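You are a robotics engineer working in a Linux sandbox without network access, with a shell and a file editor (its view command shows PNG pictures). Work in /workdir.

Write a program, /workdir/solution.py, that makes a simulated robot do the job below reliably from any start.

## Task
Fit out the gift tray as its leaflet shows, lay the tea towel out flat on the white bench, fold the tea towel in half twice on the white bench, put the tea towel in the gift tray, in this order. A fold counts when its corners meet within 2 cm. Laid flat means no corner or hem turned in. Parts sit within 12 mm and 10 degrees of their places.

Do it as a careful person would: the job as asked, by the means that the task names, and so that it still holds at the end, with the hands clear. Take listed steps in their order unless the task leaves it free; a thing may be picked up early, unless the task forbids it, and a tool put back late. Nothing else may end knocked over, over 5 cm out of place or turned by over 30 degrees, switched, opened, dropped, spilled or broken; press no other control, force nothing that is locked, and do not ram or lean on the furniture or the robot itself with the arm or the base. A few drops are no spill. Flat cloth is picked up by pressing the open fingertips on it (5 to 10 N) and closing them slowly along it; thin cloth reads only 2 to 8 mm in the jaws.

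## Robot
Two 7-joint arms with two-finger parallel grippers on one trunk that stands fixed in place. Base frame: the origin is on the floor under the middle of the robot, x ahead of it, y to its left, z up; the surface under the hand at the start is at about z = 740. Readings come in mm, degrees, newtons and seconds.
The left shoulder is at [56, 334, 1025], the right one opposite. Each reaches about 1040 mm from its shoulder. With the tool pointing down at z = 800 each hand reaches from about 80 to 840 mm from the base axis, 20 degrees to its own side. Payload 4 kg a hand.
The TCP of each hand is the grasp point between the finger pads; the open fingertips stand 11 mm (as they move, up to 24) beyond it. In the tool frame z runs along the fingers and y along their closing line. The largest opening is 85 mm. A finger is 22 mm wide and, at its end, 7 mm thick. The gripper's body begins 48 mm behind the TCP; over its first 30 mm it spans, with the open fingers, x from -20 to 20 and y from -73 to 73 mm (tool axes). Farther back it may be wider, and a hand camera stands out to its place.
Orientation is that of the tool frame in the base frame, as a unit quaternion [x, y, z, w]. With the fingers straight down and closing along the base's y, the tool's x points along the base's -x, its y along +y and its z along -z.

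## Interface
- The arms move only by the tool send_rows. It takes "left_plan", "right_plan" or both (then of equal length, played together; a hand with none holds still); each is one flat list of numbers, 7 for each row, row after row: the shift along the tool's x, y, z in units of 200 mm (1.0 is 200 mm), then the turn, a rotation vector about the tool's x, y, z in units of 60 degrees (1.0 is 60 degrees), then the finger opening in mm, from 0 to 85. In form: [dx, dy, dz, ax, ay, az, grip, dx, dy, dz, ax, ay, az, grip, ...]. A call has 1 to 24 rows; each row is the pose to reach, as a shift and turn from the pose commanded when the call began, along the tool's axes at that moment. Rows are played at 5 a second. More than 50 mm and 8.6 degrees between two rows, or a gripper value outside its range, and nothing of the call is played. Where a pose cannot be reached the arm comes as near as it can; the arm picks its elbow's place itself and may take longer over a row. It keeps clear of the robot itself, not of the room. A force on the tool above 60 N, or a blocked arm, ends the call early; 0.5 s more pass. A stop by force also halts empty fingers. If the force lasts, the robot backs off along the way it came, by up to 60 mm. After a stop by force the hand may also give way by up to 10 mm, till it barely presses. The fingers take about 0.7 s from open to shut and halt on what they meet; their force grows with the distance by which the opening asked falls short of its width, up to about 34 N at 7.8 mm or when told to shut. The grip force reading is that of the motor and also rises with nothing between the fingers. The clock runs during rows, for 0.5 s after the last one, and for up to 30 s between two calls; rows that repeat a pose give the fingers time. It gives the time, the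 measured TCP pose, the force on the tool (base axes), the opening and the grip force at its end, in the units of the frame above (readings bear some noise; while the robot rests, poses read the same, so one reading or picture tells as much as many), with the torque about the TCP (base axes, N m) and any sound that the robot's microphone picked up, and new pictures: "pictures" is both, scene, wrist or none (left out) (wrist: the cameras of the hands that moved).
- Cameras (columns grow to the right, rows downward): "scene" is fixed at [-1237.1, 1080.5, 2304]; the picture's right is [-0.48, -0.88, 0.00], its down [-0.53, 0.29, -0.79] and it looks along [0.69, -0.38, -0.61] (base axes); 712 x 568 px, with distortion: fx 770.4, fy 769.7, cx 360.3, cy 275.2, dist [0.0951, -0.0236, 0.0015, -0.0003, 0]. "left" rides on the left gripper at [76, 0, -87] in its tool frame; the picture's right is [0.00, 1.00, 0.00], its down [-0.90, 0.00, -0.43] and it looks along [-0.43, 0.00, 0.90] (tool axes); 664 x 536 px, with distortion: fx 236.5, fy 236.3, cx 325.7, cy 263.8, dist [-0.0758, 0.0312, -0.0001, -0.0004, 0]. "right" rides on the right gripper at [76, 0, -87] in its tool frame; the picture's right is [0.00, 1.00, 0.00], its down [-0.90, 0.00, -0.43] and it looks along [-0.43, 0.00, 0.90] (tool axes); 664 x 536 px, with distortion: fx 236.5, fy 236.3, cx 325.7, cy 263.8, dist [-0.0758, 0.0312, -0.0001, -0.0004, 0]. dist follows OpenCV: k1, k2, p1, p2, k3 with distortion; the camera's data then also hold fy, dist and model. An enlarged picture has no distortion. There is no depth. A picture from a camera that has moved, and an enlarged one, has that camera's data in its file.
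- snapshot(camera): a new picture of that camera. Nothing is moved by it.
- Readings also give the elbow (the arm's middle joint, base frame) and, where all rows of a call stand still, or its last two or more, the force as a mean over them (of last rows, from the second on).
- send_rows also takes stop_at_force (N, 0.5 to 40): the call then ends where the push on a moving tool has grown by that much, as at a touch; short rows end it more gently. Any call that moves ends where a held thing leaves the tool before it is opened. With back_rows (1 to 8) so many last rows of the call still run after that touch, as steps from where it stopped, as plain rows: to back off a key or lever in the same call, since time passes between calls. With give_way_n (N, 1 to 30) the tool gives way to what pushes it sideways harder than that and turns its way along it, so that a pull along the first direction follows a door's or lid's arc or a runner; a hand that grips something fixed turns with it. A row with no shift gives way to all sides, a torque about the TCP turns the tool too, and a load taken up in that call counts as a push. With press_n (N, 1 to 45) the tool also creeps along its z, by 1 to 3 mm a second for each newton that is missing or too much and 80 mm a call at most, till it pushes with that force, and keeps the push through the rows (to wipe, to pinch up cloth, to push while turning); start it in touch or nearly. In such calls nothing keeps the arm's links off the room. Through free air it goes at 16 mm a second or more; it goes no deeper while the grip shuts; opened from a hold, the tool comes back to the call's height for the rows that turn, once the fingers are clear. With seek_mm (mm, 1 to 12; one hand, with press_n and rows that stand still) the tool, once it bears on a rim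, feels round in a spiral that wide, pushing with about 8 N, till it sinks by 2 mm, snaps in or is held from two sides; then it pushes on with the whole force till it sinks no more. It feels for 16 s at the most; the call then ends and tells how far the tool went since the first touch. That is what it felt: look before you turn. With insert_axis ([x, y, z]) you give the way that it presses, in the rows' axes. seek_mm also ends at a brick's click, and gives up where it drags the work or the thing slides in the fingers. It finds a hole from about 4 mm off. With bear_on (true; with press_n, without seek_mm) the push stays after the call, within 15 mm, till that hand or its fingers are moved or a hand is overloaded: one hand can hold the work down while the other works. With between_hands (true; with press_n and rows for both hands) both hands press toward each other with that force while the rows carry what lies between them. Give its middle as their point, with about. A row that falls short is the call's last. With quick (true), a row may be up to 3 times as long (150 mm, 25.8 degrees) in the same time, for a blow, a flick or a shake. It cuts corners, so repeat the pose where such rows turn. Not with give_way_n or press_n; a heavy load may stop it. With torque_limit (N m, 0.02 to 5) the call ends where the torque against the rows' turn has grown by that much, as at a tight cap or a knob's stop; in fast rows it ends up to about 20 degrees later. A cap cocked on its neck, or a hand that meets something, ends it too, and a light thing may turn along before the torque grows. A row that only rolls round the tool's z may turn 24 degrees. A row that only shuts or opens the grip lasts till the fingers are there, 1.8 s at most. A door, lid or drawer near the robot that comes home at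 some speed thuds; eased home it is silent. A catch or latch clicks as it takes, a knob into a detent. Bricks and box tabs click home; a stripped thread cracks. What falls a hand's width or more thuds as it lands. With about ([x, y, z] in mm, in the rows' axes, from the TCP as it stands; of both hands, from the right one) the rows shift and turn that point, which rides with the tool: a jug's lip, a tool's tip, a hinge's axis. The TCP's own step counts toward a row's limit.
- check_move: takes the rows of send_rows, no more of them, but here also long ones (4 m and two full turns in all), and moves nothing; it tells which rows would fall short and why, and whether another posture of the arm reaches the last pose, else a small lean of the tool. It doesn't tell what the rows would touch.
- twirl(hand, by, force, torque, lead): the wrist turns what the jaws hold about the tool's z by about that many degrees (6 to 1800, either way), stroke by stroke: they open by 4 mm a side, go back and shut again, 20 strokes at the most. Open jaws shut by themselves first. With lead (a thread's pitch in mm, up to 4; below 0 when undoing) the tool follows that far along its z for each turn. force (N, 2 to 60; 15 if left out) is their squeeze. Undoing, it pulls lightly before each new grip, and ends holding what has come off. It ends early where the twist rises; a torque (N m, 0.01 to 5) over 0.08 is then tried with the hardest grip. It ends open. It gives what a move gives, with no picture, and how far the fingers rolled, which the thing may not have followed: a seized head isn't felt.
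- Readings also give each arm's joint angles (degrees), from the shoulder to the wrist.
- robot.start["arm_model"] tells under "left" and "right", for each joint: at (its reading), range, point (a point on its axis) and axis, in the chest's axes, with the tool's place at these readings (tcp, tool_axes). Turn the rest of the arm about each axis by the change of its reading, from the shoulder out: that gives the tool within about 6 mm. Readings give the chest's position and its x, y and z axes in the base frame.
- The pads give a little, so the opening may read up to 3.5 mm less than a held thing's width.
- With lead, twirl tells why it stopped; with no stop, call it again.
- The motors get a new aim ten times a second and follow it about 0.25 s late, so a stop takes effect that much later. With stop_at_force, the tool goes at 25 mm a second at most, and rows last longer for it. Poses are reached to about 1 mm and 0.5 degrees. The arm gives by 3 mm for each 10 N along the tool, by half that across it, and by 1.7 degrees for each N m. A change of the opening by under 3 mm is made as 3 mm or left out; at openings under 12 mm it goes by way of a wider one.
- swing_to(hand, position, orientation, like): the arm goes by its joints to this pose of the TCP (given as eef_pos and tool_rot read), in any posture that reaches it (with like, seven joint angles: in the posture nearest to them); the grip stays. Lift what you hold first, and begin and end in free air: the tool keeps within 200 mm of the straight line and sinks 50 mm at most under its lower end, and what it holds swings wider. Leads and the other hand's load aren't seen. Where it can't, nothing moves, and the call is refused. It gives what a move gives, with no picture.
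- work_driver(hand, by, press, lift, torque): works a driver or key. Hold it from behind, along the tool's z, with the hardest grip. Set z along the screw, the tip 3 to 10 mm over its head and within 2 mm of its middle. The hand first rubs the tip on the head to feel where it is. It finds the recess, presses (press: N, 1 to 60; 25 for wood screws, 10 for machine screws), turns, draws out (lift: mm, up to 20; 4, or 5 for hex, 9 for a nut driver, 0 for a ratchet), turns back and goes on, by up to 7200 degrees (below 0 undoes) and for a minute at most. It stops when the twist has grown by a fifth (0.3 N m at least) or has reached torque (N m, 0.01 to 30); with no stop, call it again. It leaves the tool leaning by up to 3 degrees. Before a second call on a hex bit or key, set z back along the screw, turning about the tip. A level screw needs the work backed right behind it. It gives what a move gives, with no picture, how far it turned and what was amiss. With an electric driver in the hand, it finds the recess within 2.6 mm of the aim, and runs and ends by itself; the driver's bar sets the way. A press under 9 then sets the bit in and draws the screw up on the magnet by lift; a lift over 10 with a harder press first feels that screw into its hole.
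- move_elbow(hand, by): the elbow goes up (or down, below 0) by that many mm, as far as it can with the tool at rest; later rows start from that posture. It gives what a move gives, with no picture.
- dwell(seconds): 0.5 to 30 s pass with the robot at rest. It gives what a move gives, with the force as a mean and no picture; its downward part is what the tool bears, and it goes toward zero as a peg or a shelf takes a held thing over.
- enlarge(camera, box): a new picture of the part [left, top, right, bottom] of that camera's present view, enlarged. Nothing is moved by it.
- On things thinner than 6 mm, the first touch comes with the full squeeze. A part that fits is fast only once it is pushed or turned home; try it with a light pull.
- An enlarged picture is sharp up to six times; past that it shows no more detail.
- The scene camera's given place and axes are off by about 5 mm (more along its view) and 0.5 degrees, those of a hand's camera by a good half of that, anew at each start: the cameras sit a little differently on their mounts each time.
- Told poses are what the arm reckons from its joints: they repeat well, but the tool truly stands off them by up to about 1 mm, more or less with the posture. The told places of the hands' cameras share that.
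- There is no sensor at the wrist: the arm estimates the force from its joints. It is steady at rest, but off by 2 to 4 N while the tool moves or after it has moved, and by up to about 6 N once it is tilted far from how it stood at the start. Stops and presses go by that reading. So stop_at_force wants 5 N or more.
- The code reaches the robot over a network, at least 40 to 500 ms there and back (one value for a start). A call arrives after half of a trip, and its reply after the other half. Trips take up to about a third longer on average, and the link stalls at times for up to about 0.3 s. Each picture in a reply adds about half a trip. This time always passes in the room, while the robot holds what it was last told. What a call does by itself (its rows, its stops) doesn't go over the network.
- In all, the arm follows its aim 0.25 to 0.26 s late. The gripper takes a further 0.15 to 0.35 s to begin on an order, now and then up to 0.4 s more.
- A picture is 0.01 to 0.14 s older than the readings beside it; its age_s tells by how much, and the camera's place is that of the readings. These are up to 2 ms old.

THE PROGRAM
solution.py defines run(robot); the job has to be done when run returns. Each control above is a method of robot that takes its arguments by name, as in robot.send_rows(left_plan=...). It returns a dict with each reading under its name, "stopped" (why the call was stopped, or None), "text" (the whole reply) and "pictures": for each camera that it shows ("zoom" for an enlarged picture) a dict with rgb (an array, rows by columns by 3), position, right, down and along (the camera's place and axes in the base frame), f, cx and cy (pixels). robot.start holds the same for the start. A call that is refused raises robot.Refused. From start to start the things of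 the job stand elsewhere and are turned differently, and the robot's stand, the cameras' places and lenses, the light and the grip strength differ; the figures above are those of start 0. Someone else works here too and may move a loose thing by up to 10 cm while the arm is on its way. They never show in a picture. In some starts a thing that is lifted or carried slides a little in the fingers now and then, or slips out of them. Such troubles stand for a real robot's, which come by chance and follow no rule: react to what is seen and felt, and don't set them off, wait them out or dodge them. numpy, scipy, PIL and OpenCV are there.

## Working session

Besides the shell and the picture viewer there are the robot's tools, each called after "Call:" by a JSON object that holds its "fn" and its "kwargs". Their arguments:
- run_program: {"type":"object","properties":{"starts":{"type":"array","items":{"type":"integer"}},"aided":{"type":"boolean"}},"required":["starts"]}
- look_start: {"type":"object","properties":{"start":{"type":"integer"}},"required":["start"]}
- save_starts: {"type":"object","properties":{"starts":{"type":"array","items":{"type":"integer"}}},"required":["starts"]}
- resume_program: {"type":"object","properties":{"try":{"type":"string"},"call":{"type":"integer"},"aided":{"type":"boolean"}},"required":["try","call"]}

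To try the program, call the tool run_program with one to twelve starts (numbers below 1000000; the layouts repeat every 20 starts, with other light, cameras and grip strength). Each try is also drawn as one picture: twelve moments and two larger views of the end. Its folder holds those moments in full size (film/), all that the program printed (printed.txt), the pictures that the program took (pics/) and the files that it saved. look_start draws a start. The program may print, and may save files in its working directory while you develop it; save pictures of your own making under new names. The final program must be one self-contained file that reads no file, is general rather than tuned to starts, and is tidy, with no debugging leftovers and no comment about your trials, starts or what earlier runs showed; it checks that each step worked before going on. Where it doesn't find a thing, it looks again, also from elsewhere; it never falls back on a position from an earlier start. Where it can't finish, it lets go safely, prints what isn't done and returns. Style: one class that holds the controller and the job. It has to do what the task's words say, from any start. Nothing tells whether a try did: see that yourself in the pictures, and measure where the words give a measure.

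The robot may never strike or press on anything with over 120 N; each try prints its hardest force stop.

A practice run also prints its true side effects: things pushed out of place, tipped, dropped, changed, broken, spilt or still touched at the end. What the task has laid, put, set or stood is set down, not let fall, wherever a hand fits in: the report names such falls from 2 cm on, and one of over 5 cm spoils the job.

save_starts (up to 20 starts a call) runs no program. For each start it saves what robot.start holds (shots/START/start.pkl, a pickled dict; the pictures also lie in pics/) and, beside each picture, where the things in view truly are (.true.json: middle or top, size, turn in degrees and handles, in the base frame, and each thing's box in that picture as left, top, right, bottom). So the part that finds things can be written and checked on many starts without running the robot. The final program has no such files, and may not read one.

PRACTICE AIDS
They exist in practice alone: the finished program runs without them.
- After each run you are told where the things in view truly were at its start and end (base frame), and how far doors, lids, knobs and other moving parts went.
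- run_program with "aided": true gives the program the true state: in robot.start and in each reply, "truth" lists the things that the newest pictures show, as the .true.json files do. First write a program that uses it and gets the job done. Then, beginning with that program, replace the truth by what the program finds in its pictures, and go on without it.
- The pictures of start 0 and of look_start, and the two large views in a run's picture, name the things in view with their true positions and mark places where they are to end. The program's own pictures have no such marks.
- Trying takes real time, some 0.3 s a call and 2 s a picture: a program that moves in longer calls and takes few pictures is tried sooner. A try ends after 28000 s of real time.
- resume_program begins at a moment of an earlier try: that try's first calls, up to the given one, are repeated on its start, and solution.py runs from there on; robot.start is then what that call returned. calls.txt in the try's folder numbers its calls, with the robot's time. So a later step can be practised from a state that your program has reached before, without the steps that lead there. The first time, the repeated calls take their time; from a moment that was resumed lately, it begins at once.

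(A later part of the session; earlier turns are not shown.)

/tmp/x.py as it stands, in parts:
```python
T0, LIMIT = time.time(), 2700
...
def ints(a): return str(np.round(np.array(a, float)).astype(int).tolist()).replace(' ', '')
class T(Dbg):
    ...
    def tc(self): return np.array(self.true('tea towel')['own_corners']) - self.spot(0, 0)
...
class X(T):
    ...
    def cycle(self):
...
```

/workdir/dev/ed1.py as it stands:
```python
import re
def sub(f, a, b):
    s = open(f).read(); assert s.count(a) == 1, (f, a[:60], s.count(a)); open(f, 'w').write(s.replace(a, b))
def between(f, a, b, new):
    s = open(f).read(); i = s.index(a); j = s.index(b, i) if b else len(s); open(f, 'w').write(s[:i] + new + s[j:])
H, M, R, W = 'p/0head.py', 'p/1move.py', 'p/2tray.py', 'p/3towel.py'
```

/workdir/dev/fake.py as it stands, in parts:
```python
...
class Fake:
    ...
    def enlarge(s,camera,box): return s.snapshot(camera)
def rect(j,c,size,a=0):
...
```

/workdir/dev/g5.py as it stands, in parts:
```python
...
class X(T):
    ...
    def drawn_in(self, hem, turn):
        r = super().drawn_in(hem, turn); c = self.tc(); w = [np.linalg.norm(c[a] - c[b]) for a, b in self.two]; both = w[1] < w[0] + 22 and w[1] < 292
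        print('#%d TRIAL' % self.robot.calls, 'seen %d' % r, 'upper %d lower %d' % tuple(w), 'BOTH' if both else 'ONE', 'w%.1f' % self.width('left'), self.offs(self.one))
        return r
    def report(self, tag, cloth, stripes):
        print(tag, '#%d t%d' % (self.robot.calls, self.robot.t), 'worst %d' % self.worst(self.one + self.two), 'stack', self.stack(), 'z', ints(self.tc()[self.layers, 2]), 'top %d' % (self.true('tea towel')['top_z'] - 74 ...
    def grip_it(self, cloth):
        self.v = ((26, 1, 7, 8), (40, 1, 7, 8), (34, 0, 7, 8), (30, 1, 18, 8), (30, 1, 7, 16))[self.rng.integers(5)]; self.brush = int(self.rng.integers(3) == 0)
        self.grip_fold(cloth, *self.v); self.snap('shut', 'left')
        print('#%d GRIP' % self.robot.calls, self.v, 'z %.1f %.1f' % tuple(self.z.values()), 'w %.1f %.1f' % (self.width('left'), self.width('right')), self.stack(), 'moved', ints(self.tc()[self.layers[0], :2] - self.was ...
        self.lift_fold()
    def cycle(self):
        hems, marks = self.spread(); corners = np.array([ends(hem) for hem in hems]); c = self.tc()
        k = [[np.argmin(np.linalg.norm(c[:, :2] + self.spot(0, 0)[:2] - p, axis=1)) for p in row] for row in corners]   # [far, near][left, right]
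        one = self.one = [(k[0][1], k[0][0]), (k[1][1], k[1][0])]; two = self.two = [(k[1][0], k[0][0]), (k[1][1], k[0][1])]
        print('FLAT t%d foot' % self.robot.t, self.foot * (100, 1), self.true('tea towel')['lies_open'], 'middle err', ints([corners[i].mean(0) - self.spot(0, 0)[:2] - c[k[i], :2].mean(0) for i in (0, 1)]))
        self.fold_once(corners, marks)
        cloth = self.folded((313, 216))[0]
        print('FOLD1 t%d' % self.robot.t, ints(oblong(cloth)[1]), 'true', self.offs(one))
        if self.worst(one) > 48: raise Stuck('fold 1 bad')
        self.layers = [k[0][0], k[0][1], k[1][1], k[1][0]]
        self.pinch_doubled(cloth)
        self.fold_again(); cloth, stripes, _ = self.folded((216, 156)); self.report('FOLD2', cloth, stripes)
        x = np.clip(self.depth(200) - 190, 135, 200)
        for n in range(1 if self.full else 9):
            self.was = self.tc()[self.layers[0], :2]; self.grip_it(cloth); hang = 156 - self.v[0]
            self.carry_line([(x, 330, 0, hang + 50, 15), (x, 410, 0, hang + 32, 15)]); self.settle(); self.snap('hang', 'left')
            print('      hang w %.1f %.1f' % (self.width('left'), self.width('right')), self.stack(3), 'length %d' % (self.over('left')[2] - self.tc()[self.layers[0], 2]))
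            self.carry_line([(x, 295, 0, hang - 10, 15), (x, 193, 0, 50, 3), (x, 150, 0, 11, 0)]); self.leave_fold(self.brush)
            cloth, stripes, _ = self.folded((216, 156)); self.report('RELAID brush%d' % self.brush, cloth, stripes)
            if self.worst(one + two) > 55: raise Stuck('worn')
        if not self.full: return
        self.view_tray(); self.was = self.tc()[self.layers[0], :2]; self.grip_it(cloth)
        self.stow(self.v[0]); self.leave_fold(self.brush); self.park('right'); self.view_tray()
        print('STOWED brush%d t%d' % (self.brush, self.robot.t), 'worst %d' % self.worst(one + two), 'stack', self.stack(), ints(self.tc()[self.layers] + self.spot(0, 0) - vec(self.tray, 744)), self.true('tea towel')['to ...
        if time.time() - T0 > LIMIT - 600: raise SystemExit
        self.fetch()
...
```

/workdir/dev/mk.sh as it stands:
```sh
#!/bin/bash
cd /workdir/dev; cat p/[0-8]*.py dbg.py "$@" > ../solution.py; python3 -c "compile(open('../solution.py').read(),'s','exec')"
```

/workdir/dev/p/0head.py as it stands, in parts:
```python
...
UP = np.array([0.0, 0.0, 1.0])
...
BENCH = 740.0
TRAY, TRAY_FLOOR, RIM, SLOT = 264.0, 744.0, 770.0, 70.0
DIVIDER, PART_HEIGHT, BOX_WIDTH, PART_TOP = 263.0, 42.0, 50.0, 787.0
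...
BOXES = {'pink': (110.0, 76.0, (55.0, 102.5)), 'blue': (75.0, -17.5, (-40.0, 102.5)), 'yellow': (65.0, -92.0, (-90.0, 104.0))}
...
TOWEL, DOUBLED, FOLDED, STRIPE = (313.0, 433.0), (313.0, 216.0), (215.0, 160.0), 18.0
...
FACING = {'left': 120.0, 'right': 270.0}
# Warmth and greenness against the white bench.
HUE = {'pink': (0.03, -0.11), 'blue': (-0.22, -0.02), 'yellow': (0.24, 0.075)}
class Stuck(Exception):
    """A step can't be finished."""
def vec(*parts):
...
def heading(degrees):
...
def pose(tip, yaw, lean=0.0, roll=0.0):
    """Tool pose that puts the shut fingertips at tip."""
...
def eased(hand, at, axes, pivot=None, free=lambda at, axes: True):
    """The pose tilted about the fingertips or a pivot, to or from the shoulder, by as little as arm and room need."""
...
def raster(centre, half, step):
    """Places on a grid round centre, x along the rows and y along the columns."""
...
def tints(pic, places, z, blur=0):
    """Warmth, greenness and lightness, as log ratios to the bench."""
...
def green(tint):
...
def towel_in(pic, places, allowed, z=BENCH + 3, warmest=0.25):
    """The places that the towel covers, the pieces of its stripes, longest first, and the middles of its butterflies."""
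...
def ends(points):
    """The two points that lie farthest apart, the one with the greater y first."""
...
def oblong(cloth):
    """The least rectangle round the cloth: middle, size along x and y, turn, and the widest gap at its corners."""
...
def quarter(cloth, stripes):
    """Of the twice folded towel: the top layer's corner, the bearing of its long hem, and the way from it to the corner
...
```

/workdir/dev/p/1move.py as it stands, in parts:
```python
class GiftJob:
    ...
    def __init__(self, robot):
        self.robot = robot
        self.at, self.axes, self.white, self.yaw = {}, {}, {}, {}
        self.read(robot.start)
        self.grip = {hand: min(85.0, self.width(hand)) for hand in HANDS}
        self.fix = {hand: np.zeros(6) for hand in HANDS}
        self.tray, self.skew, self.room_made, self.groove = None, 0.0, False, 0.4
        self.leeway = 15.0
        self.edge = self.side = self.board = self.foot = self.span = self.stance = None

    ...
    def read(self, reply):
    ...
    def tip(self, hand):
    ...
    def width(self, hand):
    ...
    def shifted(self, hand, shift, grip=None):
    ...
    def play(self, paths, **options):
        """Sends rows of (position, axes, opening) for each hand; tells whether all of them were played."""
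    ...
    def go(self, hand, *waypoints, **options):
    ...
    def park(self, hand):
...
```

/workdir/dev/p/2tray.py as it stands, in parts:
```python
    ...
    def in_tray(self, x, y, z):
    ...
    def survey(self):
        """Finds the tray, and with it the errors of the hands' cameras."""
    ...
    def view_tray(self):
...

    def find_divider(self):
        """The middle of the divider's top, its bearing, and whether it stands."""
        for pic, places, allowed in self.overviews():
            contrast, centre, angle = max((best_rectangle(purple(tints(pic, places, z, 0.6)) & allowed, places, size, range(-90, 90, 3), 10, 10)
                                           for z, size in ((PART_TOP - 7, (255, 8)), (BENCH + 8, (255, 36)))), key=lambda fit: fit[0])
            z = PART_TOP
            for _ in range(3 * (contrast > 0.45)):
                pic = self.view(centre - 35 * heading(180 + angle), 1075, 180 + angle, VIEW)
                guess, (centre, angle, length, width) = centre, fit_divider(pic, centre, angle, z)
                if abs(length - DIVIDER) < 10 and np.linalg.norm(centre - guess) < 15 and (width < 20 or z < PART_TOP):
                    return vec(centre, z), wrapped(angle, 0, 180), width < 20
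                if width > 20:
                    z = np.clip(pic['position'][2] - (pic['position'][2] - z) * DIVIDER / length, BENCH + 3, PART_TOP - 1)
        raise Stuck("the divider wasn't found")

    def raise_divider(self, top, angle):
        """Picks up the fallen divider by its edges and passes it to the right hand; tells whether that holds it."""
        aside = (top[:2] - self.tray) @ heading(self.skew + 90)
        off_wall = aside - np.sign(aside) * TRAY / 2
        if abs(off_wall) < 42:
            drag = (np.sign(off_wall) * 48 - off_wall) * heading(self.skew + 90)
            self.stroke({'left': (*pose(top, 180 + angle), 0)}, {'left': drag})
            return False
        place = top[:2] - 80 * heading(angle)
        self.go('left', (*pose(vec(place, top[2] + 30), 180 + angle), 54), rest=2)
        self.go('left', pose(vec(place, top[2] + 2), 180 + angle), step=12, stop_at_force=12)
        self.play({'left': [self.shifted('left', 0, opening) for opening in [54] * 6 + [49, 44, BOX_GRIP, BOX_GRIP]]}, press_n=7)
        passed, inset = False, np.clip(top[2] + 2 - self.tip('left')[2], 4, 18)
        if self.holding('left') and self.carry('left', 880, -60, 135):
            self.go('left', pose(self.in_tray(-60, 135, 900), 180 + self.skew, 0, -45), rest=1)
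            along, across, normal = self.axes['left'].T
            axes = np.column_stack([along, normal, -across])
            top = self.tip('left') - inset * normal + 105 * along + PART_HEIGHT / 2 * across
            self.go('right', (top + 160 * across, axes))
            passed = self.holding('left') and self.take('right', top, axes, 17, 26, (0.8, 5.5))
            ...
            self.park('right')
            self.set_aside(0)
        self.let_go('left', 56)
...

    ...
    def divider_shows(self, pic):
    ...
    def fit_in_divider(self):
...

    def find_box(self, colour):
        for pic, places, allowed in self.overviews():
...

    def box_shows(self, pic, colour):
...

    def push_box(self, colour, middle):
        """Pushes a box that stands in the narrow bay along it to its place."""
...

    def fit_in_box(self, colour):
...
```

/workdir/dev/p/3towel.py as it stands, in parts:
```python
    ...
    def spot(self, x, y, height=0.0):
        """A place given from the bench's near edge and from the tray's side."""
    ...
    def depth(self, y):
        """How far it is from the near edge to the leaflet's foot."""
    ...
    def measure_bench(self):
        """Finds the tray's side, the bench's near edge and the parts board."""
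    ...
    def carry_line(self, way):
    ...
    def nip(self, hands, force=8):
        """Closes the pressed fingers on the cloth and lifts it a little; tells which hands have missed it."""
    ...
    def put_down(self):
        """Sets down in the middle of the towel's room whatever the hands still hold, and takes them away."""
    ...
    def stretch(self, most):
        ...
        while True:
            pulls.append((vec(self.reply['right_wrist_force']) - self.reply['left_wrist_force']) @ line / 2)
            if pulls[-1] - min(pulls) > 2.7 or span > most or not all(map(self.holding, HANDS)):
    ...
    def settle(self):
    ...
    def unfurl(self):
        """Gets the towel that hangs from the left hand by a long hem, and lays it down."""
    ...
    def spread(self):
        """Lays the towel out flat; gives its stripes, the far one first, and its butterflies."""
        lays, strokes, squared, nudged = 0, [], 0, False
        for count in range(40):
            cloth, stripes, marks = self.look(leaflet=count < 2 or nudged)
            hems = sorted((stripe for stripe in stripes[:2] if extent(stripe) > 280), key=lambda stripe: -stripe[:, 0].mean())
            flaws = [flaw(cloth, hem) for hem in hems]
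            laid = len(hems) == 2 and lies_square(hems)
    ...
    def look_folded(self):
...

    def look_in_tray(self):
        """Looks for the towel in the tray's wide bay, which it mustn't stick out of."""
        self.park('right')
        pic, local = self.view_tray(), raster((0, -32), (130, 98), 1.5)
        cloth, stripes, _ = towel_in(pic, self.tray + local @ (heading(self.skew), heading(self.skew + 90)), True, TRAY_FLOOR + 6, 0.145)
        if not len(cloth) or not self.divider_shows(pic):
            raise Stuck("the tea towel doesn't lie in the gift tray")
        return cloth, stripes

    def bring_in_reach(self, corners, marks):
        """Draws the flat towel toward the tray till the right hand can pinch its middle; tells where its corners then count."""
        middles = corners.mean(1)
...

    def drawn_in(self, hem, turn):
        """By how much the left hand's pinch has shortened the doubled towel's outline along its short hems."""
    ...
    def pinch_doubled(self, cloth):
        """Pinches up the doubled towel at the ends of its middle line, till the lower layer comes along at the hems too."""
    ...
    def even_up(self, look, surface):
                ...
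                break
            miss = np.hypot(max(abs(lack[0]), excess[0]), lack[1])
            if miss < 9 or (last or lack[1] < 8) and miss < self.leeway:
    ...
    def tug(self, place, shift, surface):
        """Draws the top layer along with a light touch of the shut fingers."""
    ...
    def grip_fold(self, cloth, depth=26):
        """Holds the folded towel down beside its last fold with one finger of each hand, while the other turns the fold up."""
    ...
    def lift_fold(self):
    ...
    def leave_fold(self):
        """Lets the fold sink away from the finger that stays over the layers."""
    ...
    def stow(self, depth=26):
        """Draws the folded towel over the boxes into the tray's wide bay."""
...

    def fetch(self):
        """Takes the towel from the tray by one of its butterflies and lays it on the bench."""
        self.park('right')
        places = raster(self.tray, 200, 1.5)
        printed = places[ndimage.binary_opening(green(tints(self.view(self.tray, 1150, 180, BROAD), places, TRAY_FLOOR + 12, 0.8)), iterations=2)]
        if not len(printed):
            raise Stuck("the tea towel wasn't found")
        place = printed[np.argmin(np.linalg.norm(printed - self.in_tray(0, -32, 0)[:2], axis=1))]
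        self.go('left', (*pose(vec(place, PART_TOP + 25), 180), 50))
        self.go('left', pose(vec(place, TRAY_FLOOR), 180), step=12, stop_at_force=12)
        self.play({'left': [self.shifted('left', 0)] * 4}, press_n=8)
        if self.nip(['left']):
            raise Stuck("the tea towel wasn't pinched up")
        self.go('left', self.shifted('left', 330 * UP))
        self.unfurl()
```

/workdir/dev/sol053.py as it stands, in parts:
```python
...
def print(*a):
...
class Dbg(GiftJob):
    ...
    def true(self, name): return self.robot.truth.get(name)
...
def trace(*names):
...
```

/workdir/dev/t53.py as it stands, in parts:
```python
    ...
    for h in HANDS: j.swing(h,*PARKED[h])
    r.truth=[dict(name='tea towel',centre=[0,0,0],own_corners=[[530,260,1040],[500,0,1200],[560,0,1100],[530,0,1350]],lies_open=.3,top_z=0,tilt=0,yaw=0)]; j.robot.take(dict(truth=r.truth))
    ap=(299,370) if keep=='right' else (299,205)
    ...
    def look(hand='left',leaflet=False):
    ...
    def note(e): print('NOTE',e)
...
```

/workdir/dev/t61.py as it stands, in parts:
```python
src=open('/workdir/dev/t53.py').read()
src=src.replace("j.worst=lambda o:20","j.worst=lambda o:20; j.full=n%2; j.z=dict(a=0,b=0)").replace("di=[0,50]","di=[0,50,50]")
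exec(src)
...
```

```bash
cd /workdir/dev; cat > /tmp/e.py <<'E'
from ed1 import *
between(W, "    def look_in_tray(self):", "    def bring_in_reach(", '''    def look_in_tray(self):
        """Looks for the towel in the tray's wide bay, where it has to lie clear of the divider."""
        self.park('right')
        pic, local, axes = self.view_tray(), raster((0, -32), (138, 108), 1.5), (heading(self.skew), heading(self.skew + 90))
        inside = (np.abs(local) < TRAY / 2 - 2).all(-1) & (local[..., 1] < SLOT - 3)
        cloth, stripes, _ = towel_in(pic, self.tray + local @ axes, inside, TRAY_FLOOR + 6, 0.145)
        if not len(cloth) or np.sum((cloth - self.tray) @ axes[1] > SLOT - 6) > 20 or not self.divider_shows(pic):
            raise Stuck("the tea towel doesn't lie flat in the gift tray")
        return cloth, stripes

''')
sub(W, "miss = np.hypot(max(abs(lack[0]), excess[0]), lack[1])", "miss = np.hypot(max(abs(lack[0]), excess[0]), max(lack[1], excess[1] - 5))")
sub(W, '''    def drawn_in(self''', '''    def doubled(self):
        """Checks the first fold by its outline; gives the places that the towel covers."""
        cloth, _ = self.look_folded()
        _, size, _, gap = oblong(cloth)
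        if not (-12 < size[0] - DOUBLED[0] < self.leeway - 8.5 and -8 < size[1] - DOUBLED[1] < self.leeway - 8 and gap < 25):
            raise Stuck("the doubled tea towel's corners don't meet")
        return cloth

    def drawn_in(self''')
sub(W, '''        lays, strokes, squared, nudged = 0, [], 0, False
        for count in range(40):
            cloth''', '''        lays, strokes, squared, nudged = 0, [], 0, False
        for count in range(40):
            if self.reply['t'] > PATIENCE:
                break
            cloth''')
between(W, "    def fetch(self):", None, '''    def fetch(self):
        """If the towel lies in the tray, takes it out by one of its butterflies and lays it on the bench."""
        self.park('right')
        pic, places = self.view_tray(), raster(self.tray, TRAY / 2, 1.5)
        printed = places[ndimage.binary_opening(green(tints(pic, places, TRAY_FLOOR + 12, 0.8)), iterations=2)]
        if not len(printed):
            return
        place = printed[np.argmin(np.linalg.norm(printed - self.in_tray(0, -32, 0)[:2], axis=1))]
        self.go('left', (*pose(vec(place, PART_TOP + 25), 180), 50))
        self.go('left', pose(vec(place, TRAY_FLOOR), 180), step=12, stop_at_force=12)
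        self.play({'left': [self.shifted('left', 0)] * 4}, press_n=8)
        if self.nip(['left']):
            raise Stuck("the tea towel wasn't pinched up")
        self.go('left', self.shifted('left', 330 * UP))
        self.unfurl()

    # The job

    def fit_out(self):
        """Puts into the tray those of the leaflet's parts that don't show at their places."""
        pic = self.view_tray()
        if not self.divider_shows(pic):
            self.fit_in_divider()
        for colour in BOXES:
            if not self.box_shows(pic, colour):
                self.fit_in_box(colour)

    def fold_and_stow(self):
        """One go at the towel; raises Stuck as soon as a step hasn't come out well enough."""
        self.done = 1
        hems, marks = self.spread()
        self.done, self.leeway = 2, np.interp(self.reply['t'], (PATIENCE / 3, PATIENCE), (15, 19))
        self.fold_once(np.array([ends(hem) for hem in hems]), marks)
        self.pinch_doubled(self.doubled())
        self.fold_again()
        cloth = self.even_up(self.look_folded, BENCH)
        self.done = 3
        self.put_away(cloth)
        self.even_up(self.look_in_tray, TRAY_FLOOR)
        self.done = 4

    def put_away(self, cloth):
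        self.view_tray()
        self.grip_fold(cloth)
        self.lift_fold()
        self.stow()

    def work(self):
        self.survey()
        self.fit_out()
        self.measure_bench()
        while self.done < len(STEPS):
            try:
                if self.done:
                    self.fetch()
                    self.fit_out()
                self.fold_and_stow()
            except Stuck as trouble:
                self.note(trouble)
                self.put_down()
                if self.reply['t'] > PATIENCE:
                    raise
''')
sub(H, "# Warmth and", '''STEPS = ('fit out the gift tray', 'lay the tea towel out flat', 'fold it in half twice', 'put it in the gift tray')
PATIENCE = 6000.0  # seconds, after which nothing is begun anew
# Warmth and''')
sub(M, "        self.leeway = 15.0\n", "        self.done, self.leeway = 0, 15.0\n")
E
PYTHONPATH=. python3 /tmp/e.py
cat > g6.py <<'E'
LIMIT = 3400
trace('find_divider', 'raise_divider', 'is_down', 'find_box', 'take', 'push_box', 'set_aside', 'fetch')
class X(T):
    cycles = 2
    def snap(self, tag, *hands):
        for h in hands: self.robot.tag = tag; self.robot.enlarge(camera=h, box=[226, 200, 426, 350])
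    def offs(self, order, n=2):
        c = self.tc(); return ' '.join(ints(c[a, :n] - c[b, :n]) for a, b in order)
    def worst(self, order):
        c = self.tc(); return max(np.linalg.norm(c[a] - c[b]) for a, b in order)
    def stack(self, n=2):
        c = self.tc(); return ints(c[self.layers[1:], :n] - c[self.layers[0], :n])
    def drawn_in(self, hem, turn):
        r = super().drawn_in(hem, turn); c = self.tc(); w = [np.linalg.norm(c[a] - c[b]) for a, b in self.two]; both = w[1] < w[0] + 22 and w[1] < 292
        print('#%d TRIAL' % self.robot.calls, 'seen %d' % r, 'BOTH' if both else 'ONE', 'w%.1f' % self.width('left'))
        return r
    def fold_once(self, corners, marks):
        c = self.tc()
        k = [[np.argmin(np.linalg.norm(c[:, :2] + self.spot(0, 0)[:2] - p, axis=1)) for p in row] for row in corners]   # [far, near][left, right]
        self.one = [(k[0][1], k[0][0]), (k[1][1], k[1][0])]; self.two = [(k[1][0], k[0][0]), (k[1][1], k[0][1])]
        self.layers = [k[0][0], k[0][1], k[1][1], k[1][0]]
        print('FLAT t%d foot' % self.robot.t, self.foot * (100, 1), self.true('tea towel')['lies_open'])
        super().fold_once(corners, marks)
    def doubled(self):
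        cloth, _ = self.look_folded(); _, size, _, gap = oblong(cloth)
        print('FOLD1 t%d' % self.robot.t, size, 'gap %d' % gap, 'true', self.offs(self.one))
        if self.worst(self.one) > 32: raise Stuck('fold 1 bad')
        return cloth
    def probe(self, place, way, surface):
        at, axes = eased('left', *pose(vec(place, surface + 10), 180 + way), free=self.off_leaflet)
        self.go('left', (at + 25 * UP, axes, 0), (at, axes), rest=1); f = self.reply['left_wrist_force'][2]
        self.play({'left': [self.shifted('left', 0)] * 7}, press_n=6); z = self.tip('left')[2] - surface
        out = '%.1f(F%.1f>%.1f l%d)' % (z, f, self.reply['left_wrist_force'][2], np.degrees(np.arccos(min(1, -axes[2, 2]))))
        self.go('left', (at + 25 * UP, axes)); return out
    def report(self, tag, cloth, stripes):
        try: corner, way, lack = quarter(cloth, stripes)
        except Stuck: corner, way, lack = None, 0, vec(99, 99)
        print(tag, '#%d t%d' % (self.robot.calls, self.robot.t), 'worst %d' % self.worst(self.one + self.two), 'stack', self.stack(), 'z', ints(self.tc()[self.layers, 2]), 'bottom', ints(self.tc()[self.layers[0], :2] + self.spot(0, 0)[:2] - self.tray), 'top %d' % (self.true('tea towel')['top_z'] - 740), 'excess', ints(oblong(cloth)[1] - FOLDED), 'lack', ints(lack))
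        return corner, way, lack
    def even_up(self, look, surface):
        tag = self.stage
        for n in range(4):
            try: cloth, stripes = look()
            except Stuck:
                print(tag, 'REFUSED', self.stack(), 'z', ints(self.tc()[self.layers, 2]), ints(self.tc()[self.layers[0], :2] + self.spot(0, 0)[:2] - self.tray)); raise
            corner, way, lack = self.report(tag, cloth, stripes); tag = '  TUGGED'
            if corner is None or self.worst(self.one + self.two) > 60: raise Stuck('worn')
            axes = np.array([heading(way), heading(way + 90)])
            if n == 0 and self.rng.integers(2) or lack[1] < 8 or n == 3:
                outer = corner + lack.clip(0) @ axes
                print('     probe corner', self.probe(outer - vec(5, 9) @ axes, way, surface), 'inside', self.probe(outer - vec(35, 40) @ axes, way, surface), 'finger from', ints(self.tc()[self.layers, :2] + self.spot(0, 0)[:2] - outer + 16))
            if lack[1] < 8 or n == 3: return cloth
            z = (7.5, 6, 4)[self.rng.integers(3)]; print('     tug z%.1f' % z, ints(lack - (0, 2)))
            self.tug(corner - 20 * axes[0] - STRIPE * axes[1], (lack - (0, 2)) @ axes, surface + z - 6)
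    def fold_again(self):
        super().fold_again(); self.stage = 'FOLD2'
    def grip_it(self, cloth):
        self.depth_ = (26, 26, 22)[self.rng.integers(3)]
        self.grip_fold(cloth, self.depth_); self.snap('shut', 'left')
        print('#%d GRIP' % self.robot.calls, self.depth_, 'z %.1f %.1f' % tuple(self.z.values()), 'w %.1f %.1f' % (self.width('left'), self.width('right')), self.stack())
        self.lift_fold(); print('      lifted w %.1f %.1f' % (self.width('left'), self.width('right')))
    def put_away(self, cloth):
        x = np.clip(self.depth(200) - 190, 135, 200)
        self.view_tray(); self.grip_it(cloth); self.stow(self.depth_); self.stage = 'STOWED'
    def fold_and_stow(self):
        super().fold_and_stow(); print('DONE'); self.done = 3
        if time.time() - T0 > LIMIT - 700: raise SystemExit
def run(robot):
    j = X(robot); j.rng = np.random.default_rng(int(j.at['left'][0] * 10))
    try: j.work()
    except SystemExit: pass
    except Exception:
        import traceback; print(traceback.format_exc()[-1500:])
E
cat t53.py
```

```text
from fake import *
import itertools
G=load()
def marks(j,c,n=5): return [j.spot(c[0]+dx,c[1]+dy)[:2] for dx in (-80,0,80) for dy in (160,80,0,-80,-160)[:n]]
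for n,((tx,ty,depth),keep) in enumerate(itertools.product(LAYOUTS+((380,-130,400),(380,-30,400),(430,-30,318),(380,20,340)),HANDS[:1])):
    r=Fake(); j=G['X'](r); j.rng=np.random.default_rng(0)
    j.tray=vec(tx,ty); j.edge,j.side,j.board,j.foot=tx-199,ty+135,470,vec(0,depth)
    for h in HANDS: j.swing(h,*PARKED[h])
    r.truth=[dict(name='tea towel',centre=[0,0,0],own_corners=[[530,260,1040],[500,0,1200],[560,0,1100],[530,0,1350]],lies_open=.3,top_z=0,tilt=0,yaw=0)]; j.robot.take(dict(truth=r.truth))
    ap=(299,370) if keep=='right' else (299,205)
    tri=np.array([(70,35),(70,535),ap]); pts=raster((200,300),(200,290),2).reshape(-1,2); pts=pts[[cv2.pointPolygonTest(np.float32(tri),tuple(map(float,p)),False)>0 for p in pts[:]]]
    k=vec(70,35) if keep=='right' else vec(70,535); d=unit(k-ap); nn=heading(bearing(d)+90); nn*=-np.sign(nn[0])
    st=np.array([ap+d*s+nn*(18+w) for s in range(0,400,2) for w in (-3,0,3)])
    O=j.spot(0,0)[:2]; X=min(depth-160,184)
    def half(l,far=True):
        c,s=flat(j,(X,245)); s[far]=rect(j,(X+(138.5 if far else -138.5),245),(6,l)); return c,s
    q=[(rect(j,(200,260),(150,150)),[]),(pts+O,[st+O]),flat(j,(160,240),l=405),half(400),half(415),half(400,False),flat(j,(X,245))]
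    x1=min(172,depth-166); x2=np.clip(depth-190,135,200); stage=[0]
    def look(hand='left',leaflet=False):
        if hand=='left' and not j.holding('right'): j.park('right')
        j.go(hand,(*reaching(hand,j.spot(159,225-70*(hand=='right'),330-40*(hand=='right')),180),85)); 
        f=sys._getframe(1); who=f.f_code.co_name
        if who=='bring_in_reach': return None,None,marks(j,(X,245+j.drag))
        if who=='folded':
            stage[0]+=1
            if stage[0]>1: return rect(j,(x2,215),(216,156)),[rect(j,(x2,275),(216,6))],[]
            return rect(j,(x1,220),(313,220)),[rect(j,(x1+k*138,210),(6,226)) for k in (-1,1)],marks(j,(x1,90),2)
        return (*(q.pop(0) if len(q)>1 else q[0]),marks(j,(X,245)))
    j.look=look; j.measure_bench=lambda:0; j.view_tray=lambda:0; j.survey=lambda:0; j.fetch=lambda:0
    def picture(hand,box=None): return dict(position=j.at[hand]+j.axes[hand]@CAMERA)
    j.picture=picture; G['tints']=lambda *a:np.zeros((3,3,3))
    di=[0,50]; j.drawn_in=lambda *a:di.pop(0); j.worst=lambda o:20
    def ht(pic,place,way,lm):
        h='left' if way>0 else 'right'; z=j.tip(h)[2]-(380 if h=='left' else 470); return vec(place,z) if z<1077 else None
    G['hanging_tip']=ht
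    def note(e): print('NOTE',e)
    j.note=note
    j.lowest_point=lambda h:G['GiftJob'].lowest_point(j,h)
    st0=j.stroke
    def st1(p,d,force=5): j.drag=list(d.values())[0][1]; st0(p,d,force)
    j.stroke=st1
    gaps={}; ups={}; play=j.play
    def pl(paths,**o):
        if len(paths)==2:
            for (a,A,_),(b,B,_) in zip(paths['left'],paths['right']):
                s=np.linspace(100,310,8)[:,None]; g=np.linalg.norm((a-s*A[:,2])[:,None]-(b-s*B[:,2]),axis=-1).min(); w=r.where()
                if g<165: gaps[w]=int(min(gaps.get(w,999),g))
                U=SHOULDER['left']+np.linspace(0,1,20)[:,None]*posture('left',a,A)[1]; g=np.linalg.norm(U[:,None]-(b-np.linspace(60,310,14)[:,None]*B[:,2]),axis=-1).min()
                if g<125: ups[w]=int(min(ups.get(w,999),g))
        return play(paths,**o)
    j.play=pl
    try: j.cycle()
    except G['Stuck'] as e: print('STUCK',e)
    print(tx,ty,depth,keep,int(r.r['t']),len(q),*[(k,v) for k,v in r.bad.items() if 'lowest' not in k[0] and 'look' not in k[0]],gaps,'UP',ups)
```

```bash
cd /workdir/dev; python3 - <<'E'
s=open('g6.py').read()
s=s.replace("""        self.view_tray(); self.grip_it(cloth); self.stow""","""        if self.rng.integers(2):
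            self.grip_it(cloth); hang = 156 - self.depth_
            self.carry_line([(x, 330, 0, hang + 50, 15), (x, 410, 0, hang + 32, 15)]); self.settle()
            print('      hang w %.1f %.1f' % (self.width('left'), self.width('right')), self.stack(3))
            self.carry_line([(x, 295, 0, hang - 10, 15), (x, 193, 0, 50, 3), (x, 150, 0, 11, 0)]); self.leave_fold(); self.stage = 'RELAID'
            cloth = self.even_up(self.look_folded, BENCH)
        self.view_tray(); self.grip_it(cloth); self.stow""")
open('g6.py','w').write(s)
t=open('t53.py').read()
t=t.replace("if who=='folded':","if who=='look_folded':")
t=t.replace("if stage[0]>1: return rect(j,(x2,215),(216,156)),[rect(j,(x2,275),(216,6))],[]","if stage[0]>1: return rect(j,(x2,215),(216,156)),[rect(j,(x2,275-15*(stage[0]%2==0)),(216,6))],[]")
t=t.replace("j.look=look;","""j.look=look; j.z=dict(a=0,b=0); cnt=[0]
    def lit():
        j.park('right'); cnt[0]+=1; c=j.tray-j.spot(0,0)[:2]
        return rect(j,c+(0,-35),(216,156)),[rect(j,c+(0,25-15*(cnt[0]%2)),(216,6))]
    j.look_in_tray=lit
    j.look=look;""")
t=t.replace("j.cycle()","j.fold_and_stow()").replace("di=[0,50]","di=[0,50,50]")
open('t66.py','w').write(t)
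E
cat fbase.py g6.py > /tmp/x.py; ./mk.sh /tmp/x.py; python3 t66.py 2>&1 | cut -c1-420 | tail -20; tail -22 log.txt | cut -c1-200
```

```text
380 -130 340 left 433 1 (('unfurl:1234', 'l'), (24, -34, [399, 357, 1083])) {'stow:1412': 151, 'leave_fold:1407': 151} UP {'fold_once:1319': 108, 'put_away:1670': 120, 'put_away:1672': 124}
380 20 370 left 462 1 (('unfurl:1234', 'l'), (21, -46, [398, 432, 1083])) {} UP {'bring_in_reach:1303': 97, 'fold_once:1319': 85, 'fold_once:1321': 99, 'lay_folded:1309': 100, 'lay_folded:1311': 109, 'grip_fold:1394': 114}
430 -130 330 left 436 1 (('unfurl:1234', 'l'), (17, -40, [432, 367, 1119])) {'stow:1412': 152, 'leave_fold:1407': 152} UP {}
430 -30 340 left 461 1 (('unfurl:1234', 'l'), (16, -50, [437, 409, 1142])) {} UP {'bring_in_reach:1303': 119, 'fold_once:1319': 117}
480 -80 400 left 439 1 {'stow:1412': 152, 'leave_fold:1407': 152} UP {'fold_once:1319': 110}
480 20 345 left 465 1 {} UP {}
380 -130 400 left 432 1 (('unfurl:1234', 'l'), (24, -34, [399, 357, 1083])) {'stow:1412': 151, 'leave_fold:1407': 151} UP {'fold_once:1319': 93, 'fold_once:1321': 122, 'lay_folded:1309': 123}
380 -30 400 left 457 1 (('unfurl:1234', 'l'), (22, -42, [398, 407, 1083])) {} UP {'bring_in_reach:1303': 98, 'fold_once:1319': 81, 'fold_once:1321': 96, 'lay_folded:1309': 107, 'lay_folded:1311': 117}
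430 -30 318 left 460 1 (('unfurl:1234', 'l'), (16, -50, [437, 409, 1142])) {} UP {'bring_in_reach:1303': 100, 'fold_once:1319': 105, 'fold_once:1321': 113}
380 20 340 left 463 1 (('unfurl:1234', 'l'), (21, -46, [398, 432, 1083])) {} UP {'bring_in_reach:1303': 98, 'fold_once:1319': 99, 'fold_once:1321': 107, 'lay_folded:1309': 111, 'lay_folded:1311': 117, 'grip_fold:1394': 101, 'lift_fold:1401': 117, 'put_away:1670': 119, 'put_away:1672': 113, 'leave_fold:1407': 118, 'stow:1412': 119}tail: cannot open 'log.txt' for reading: No such file or directory
```

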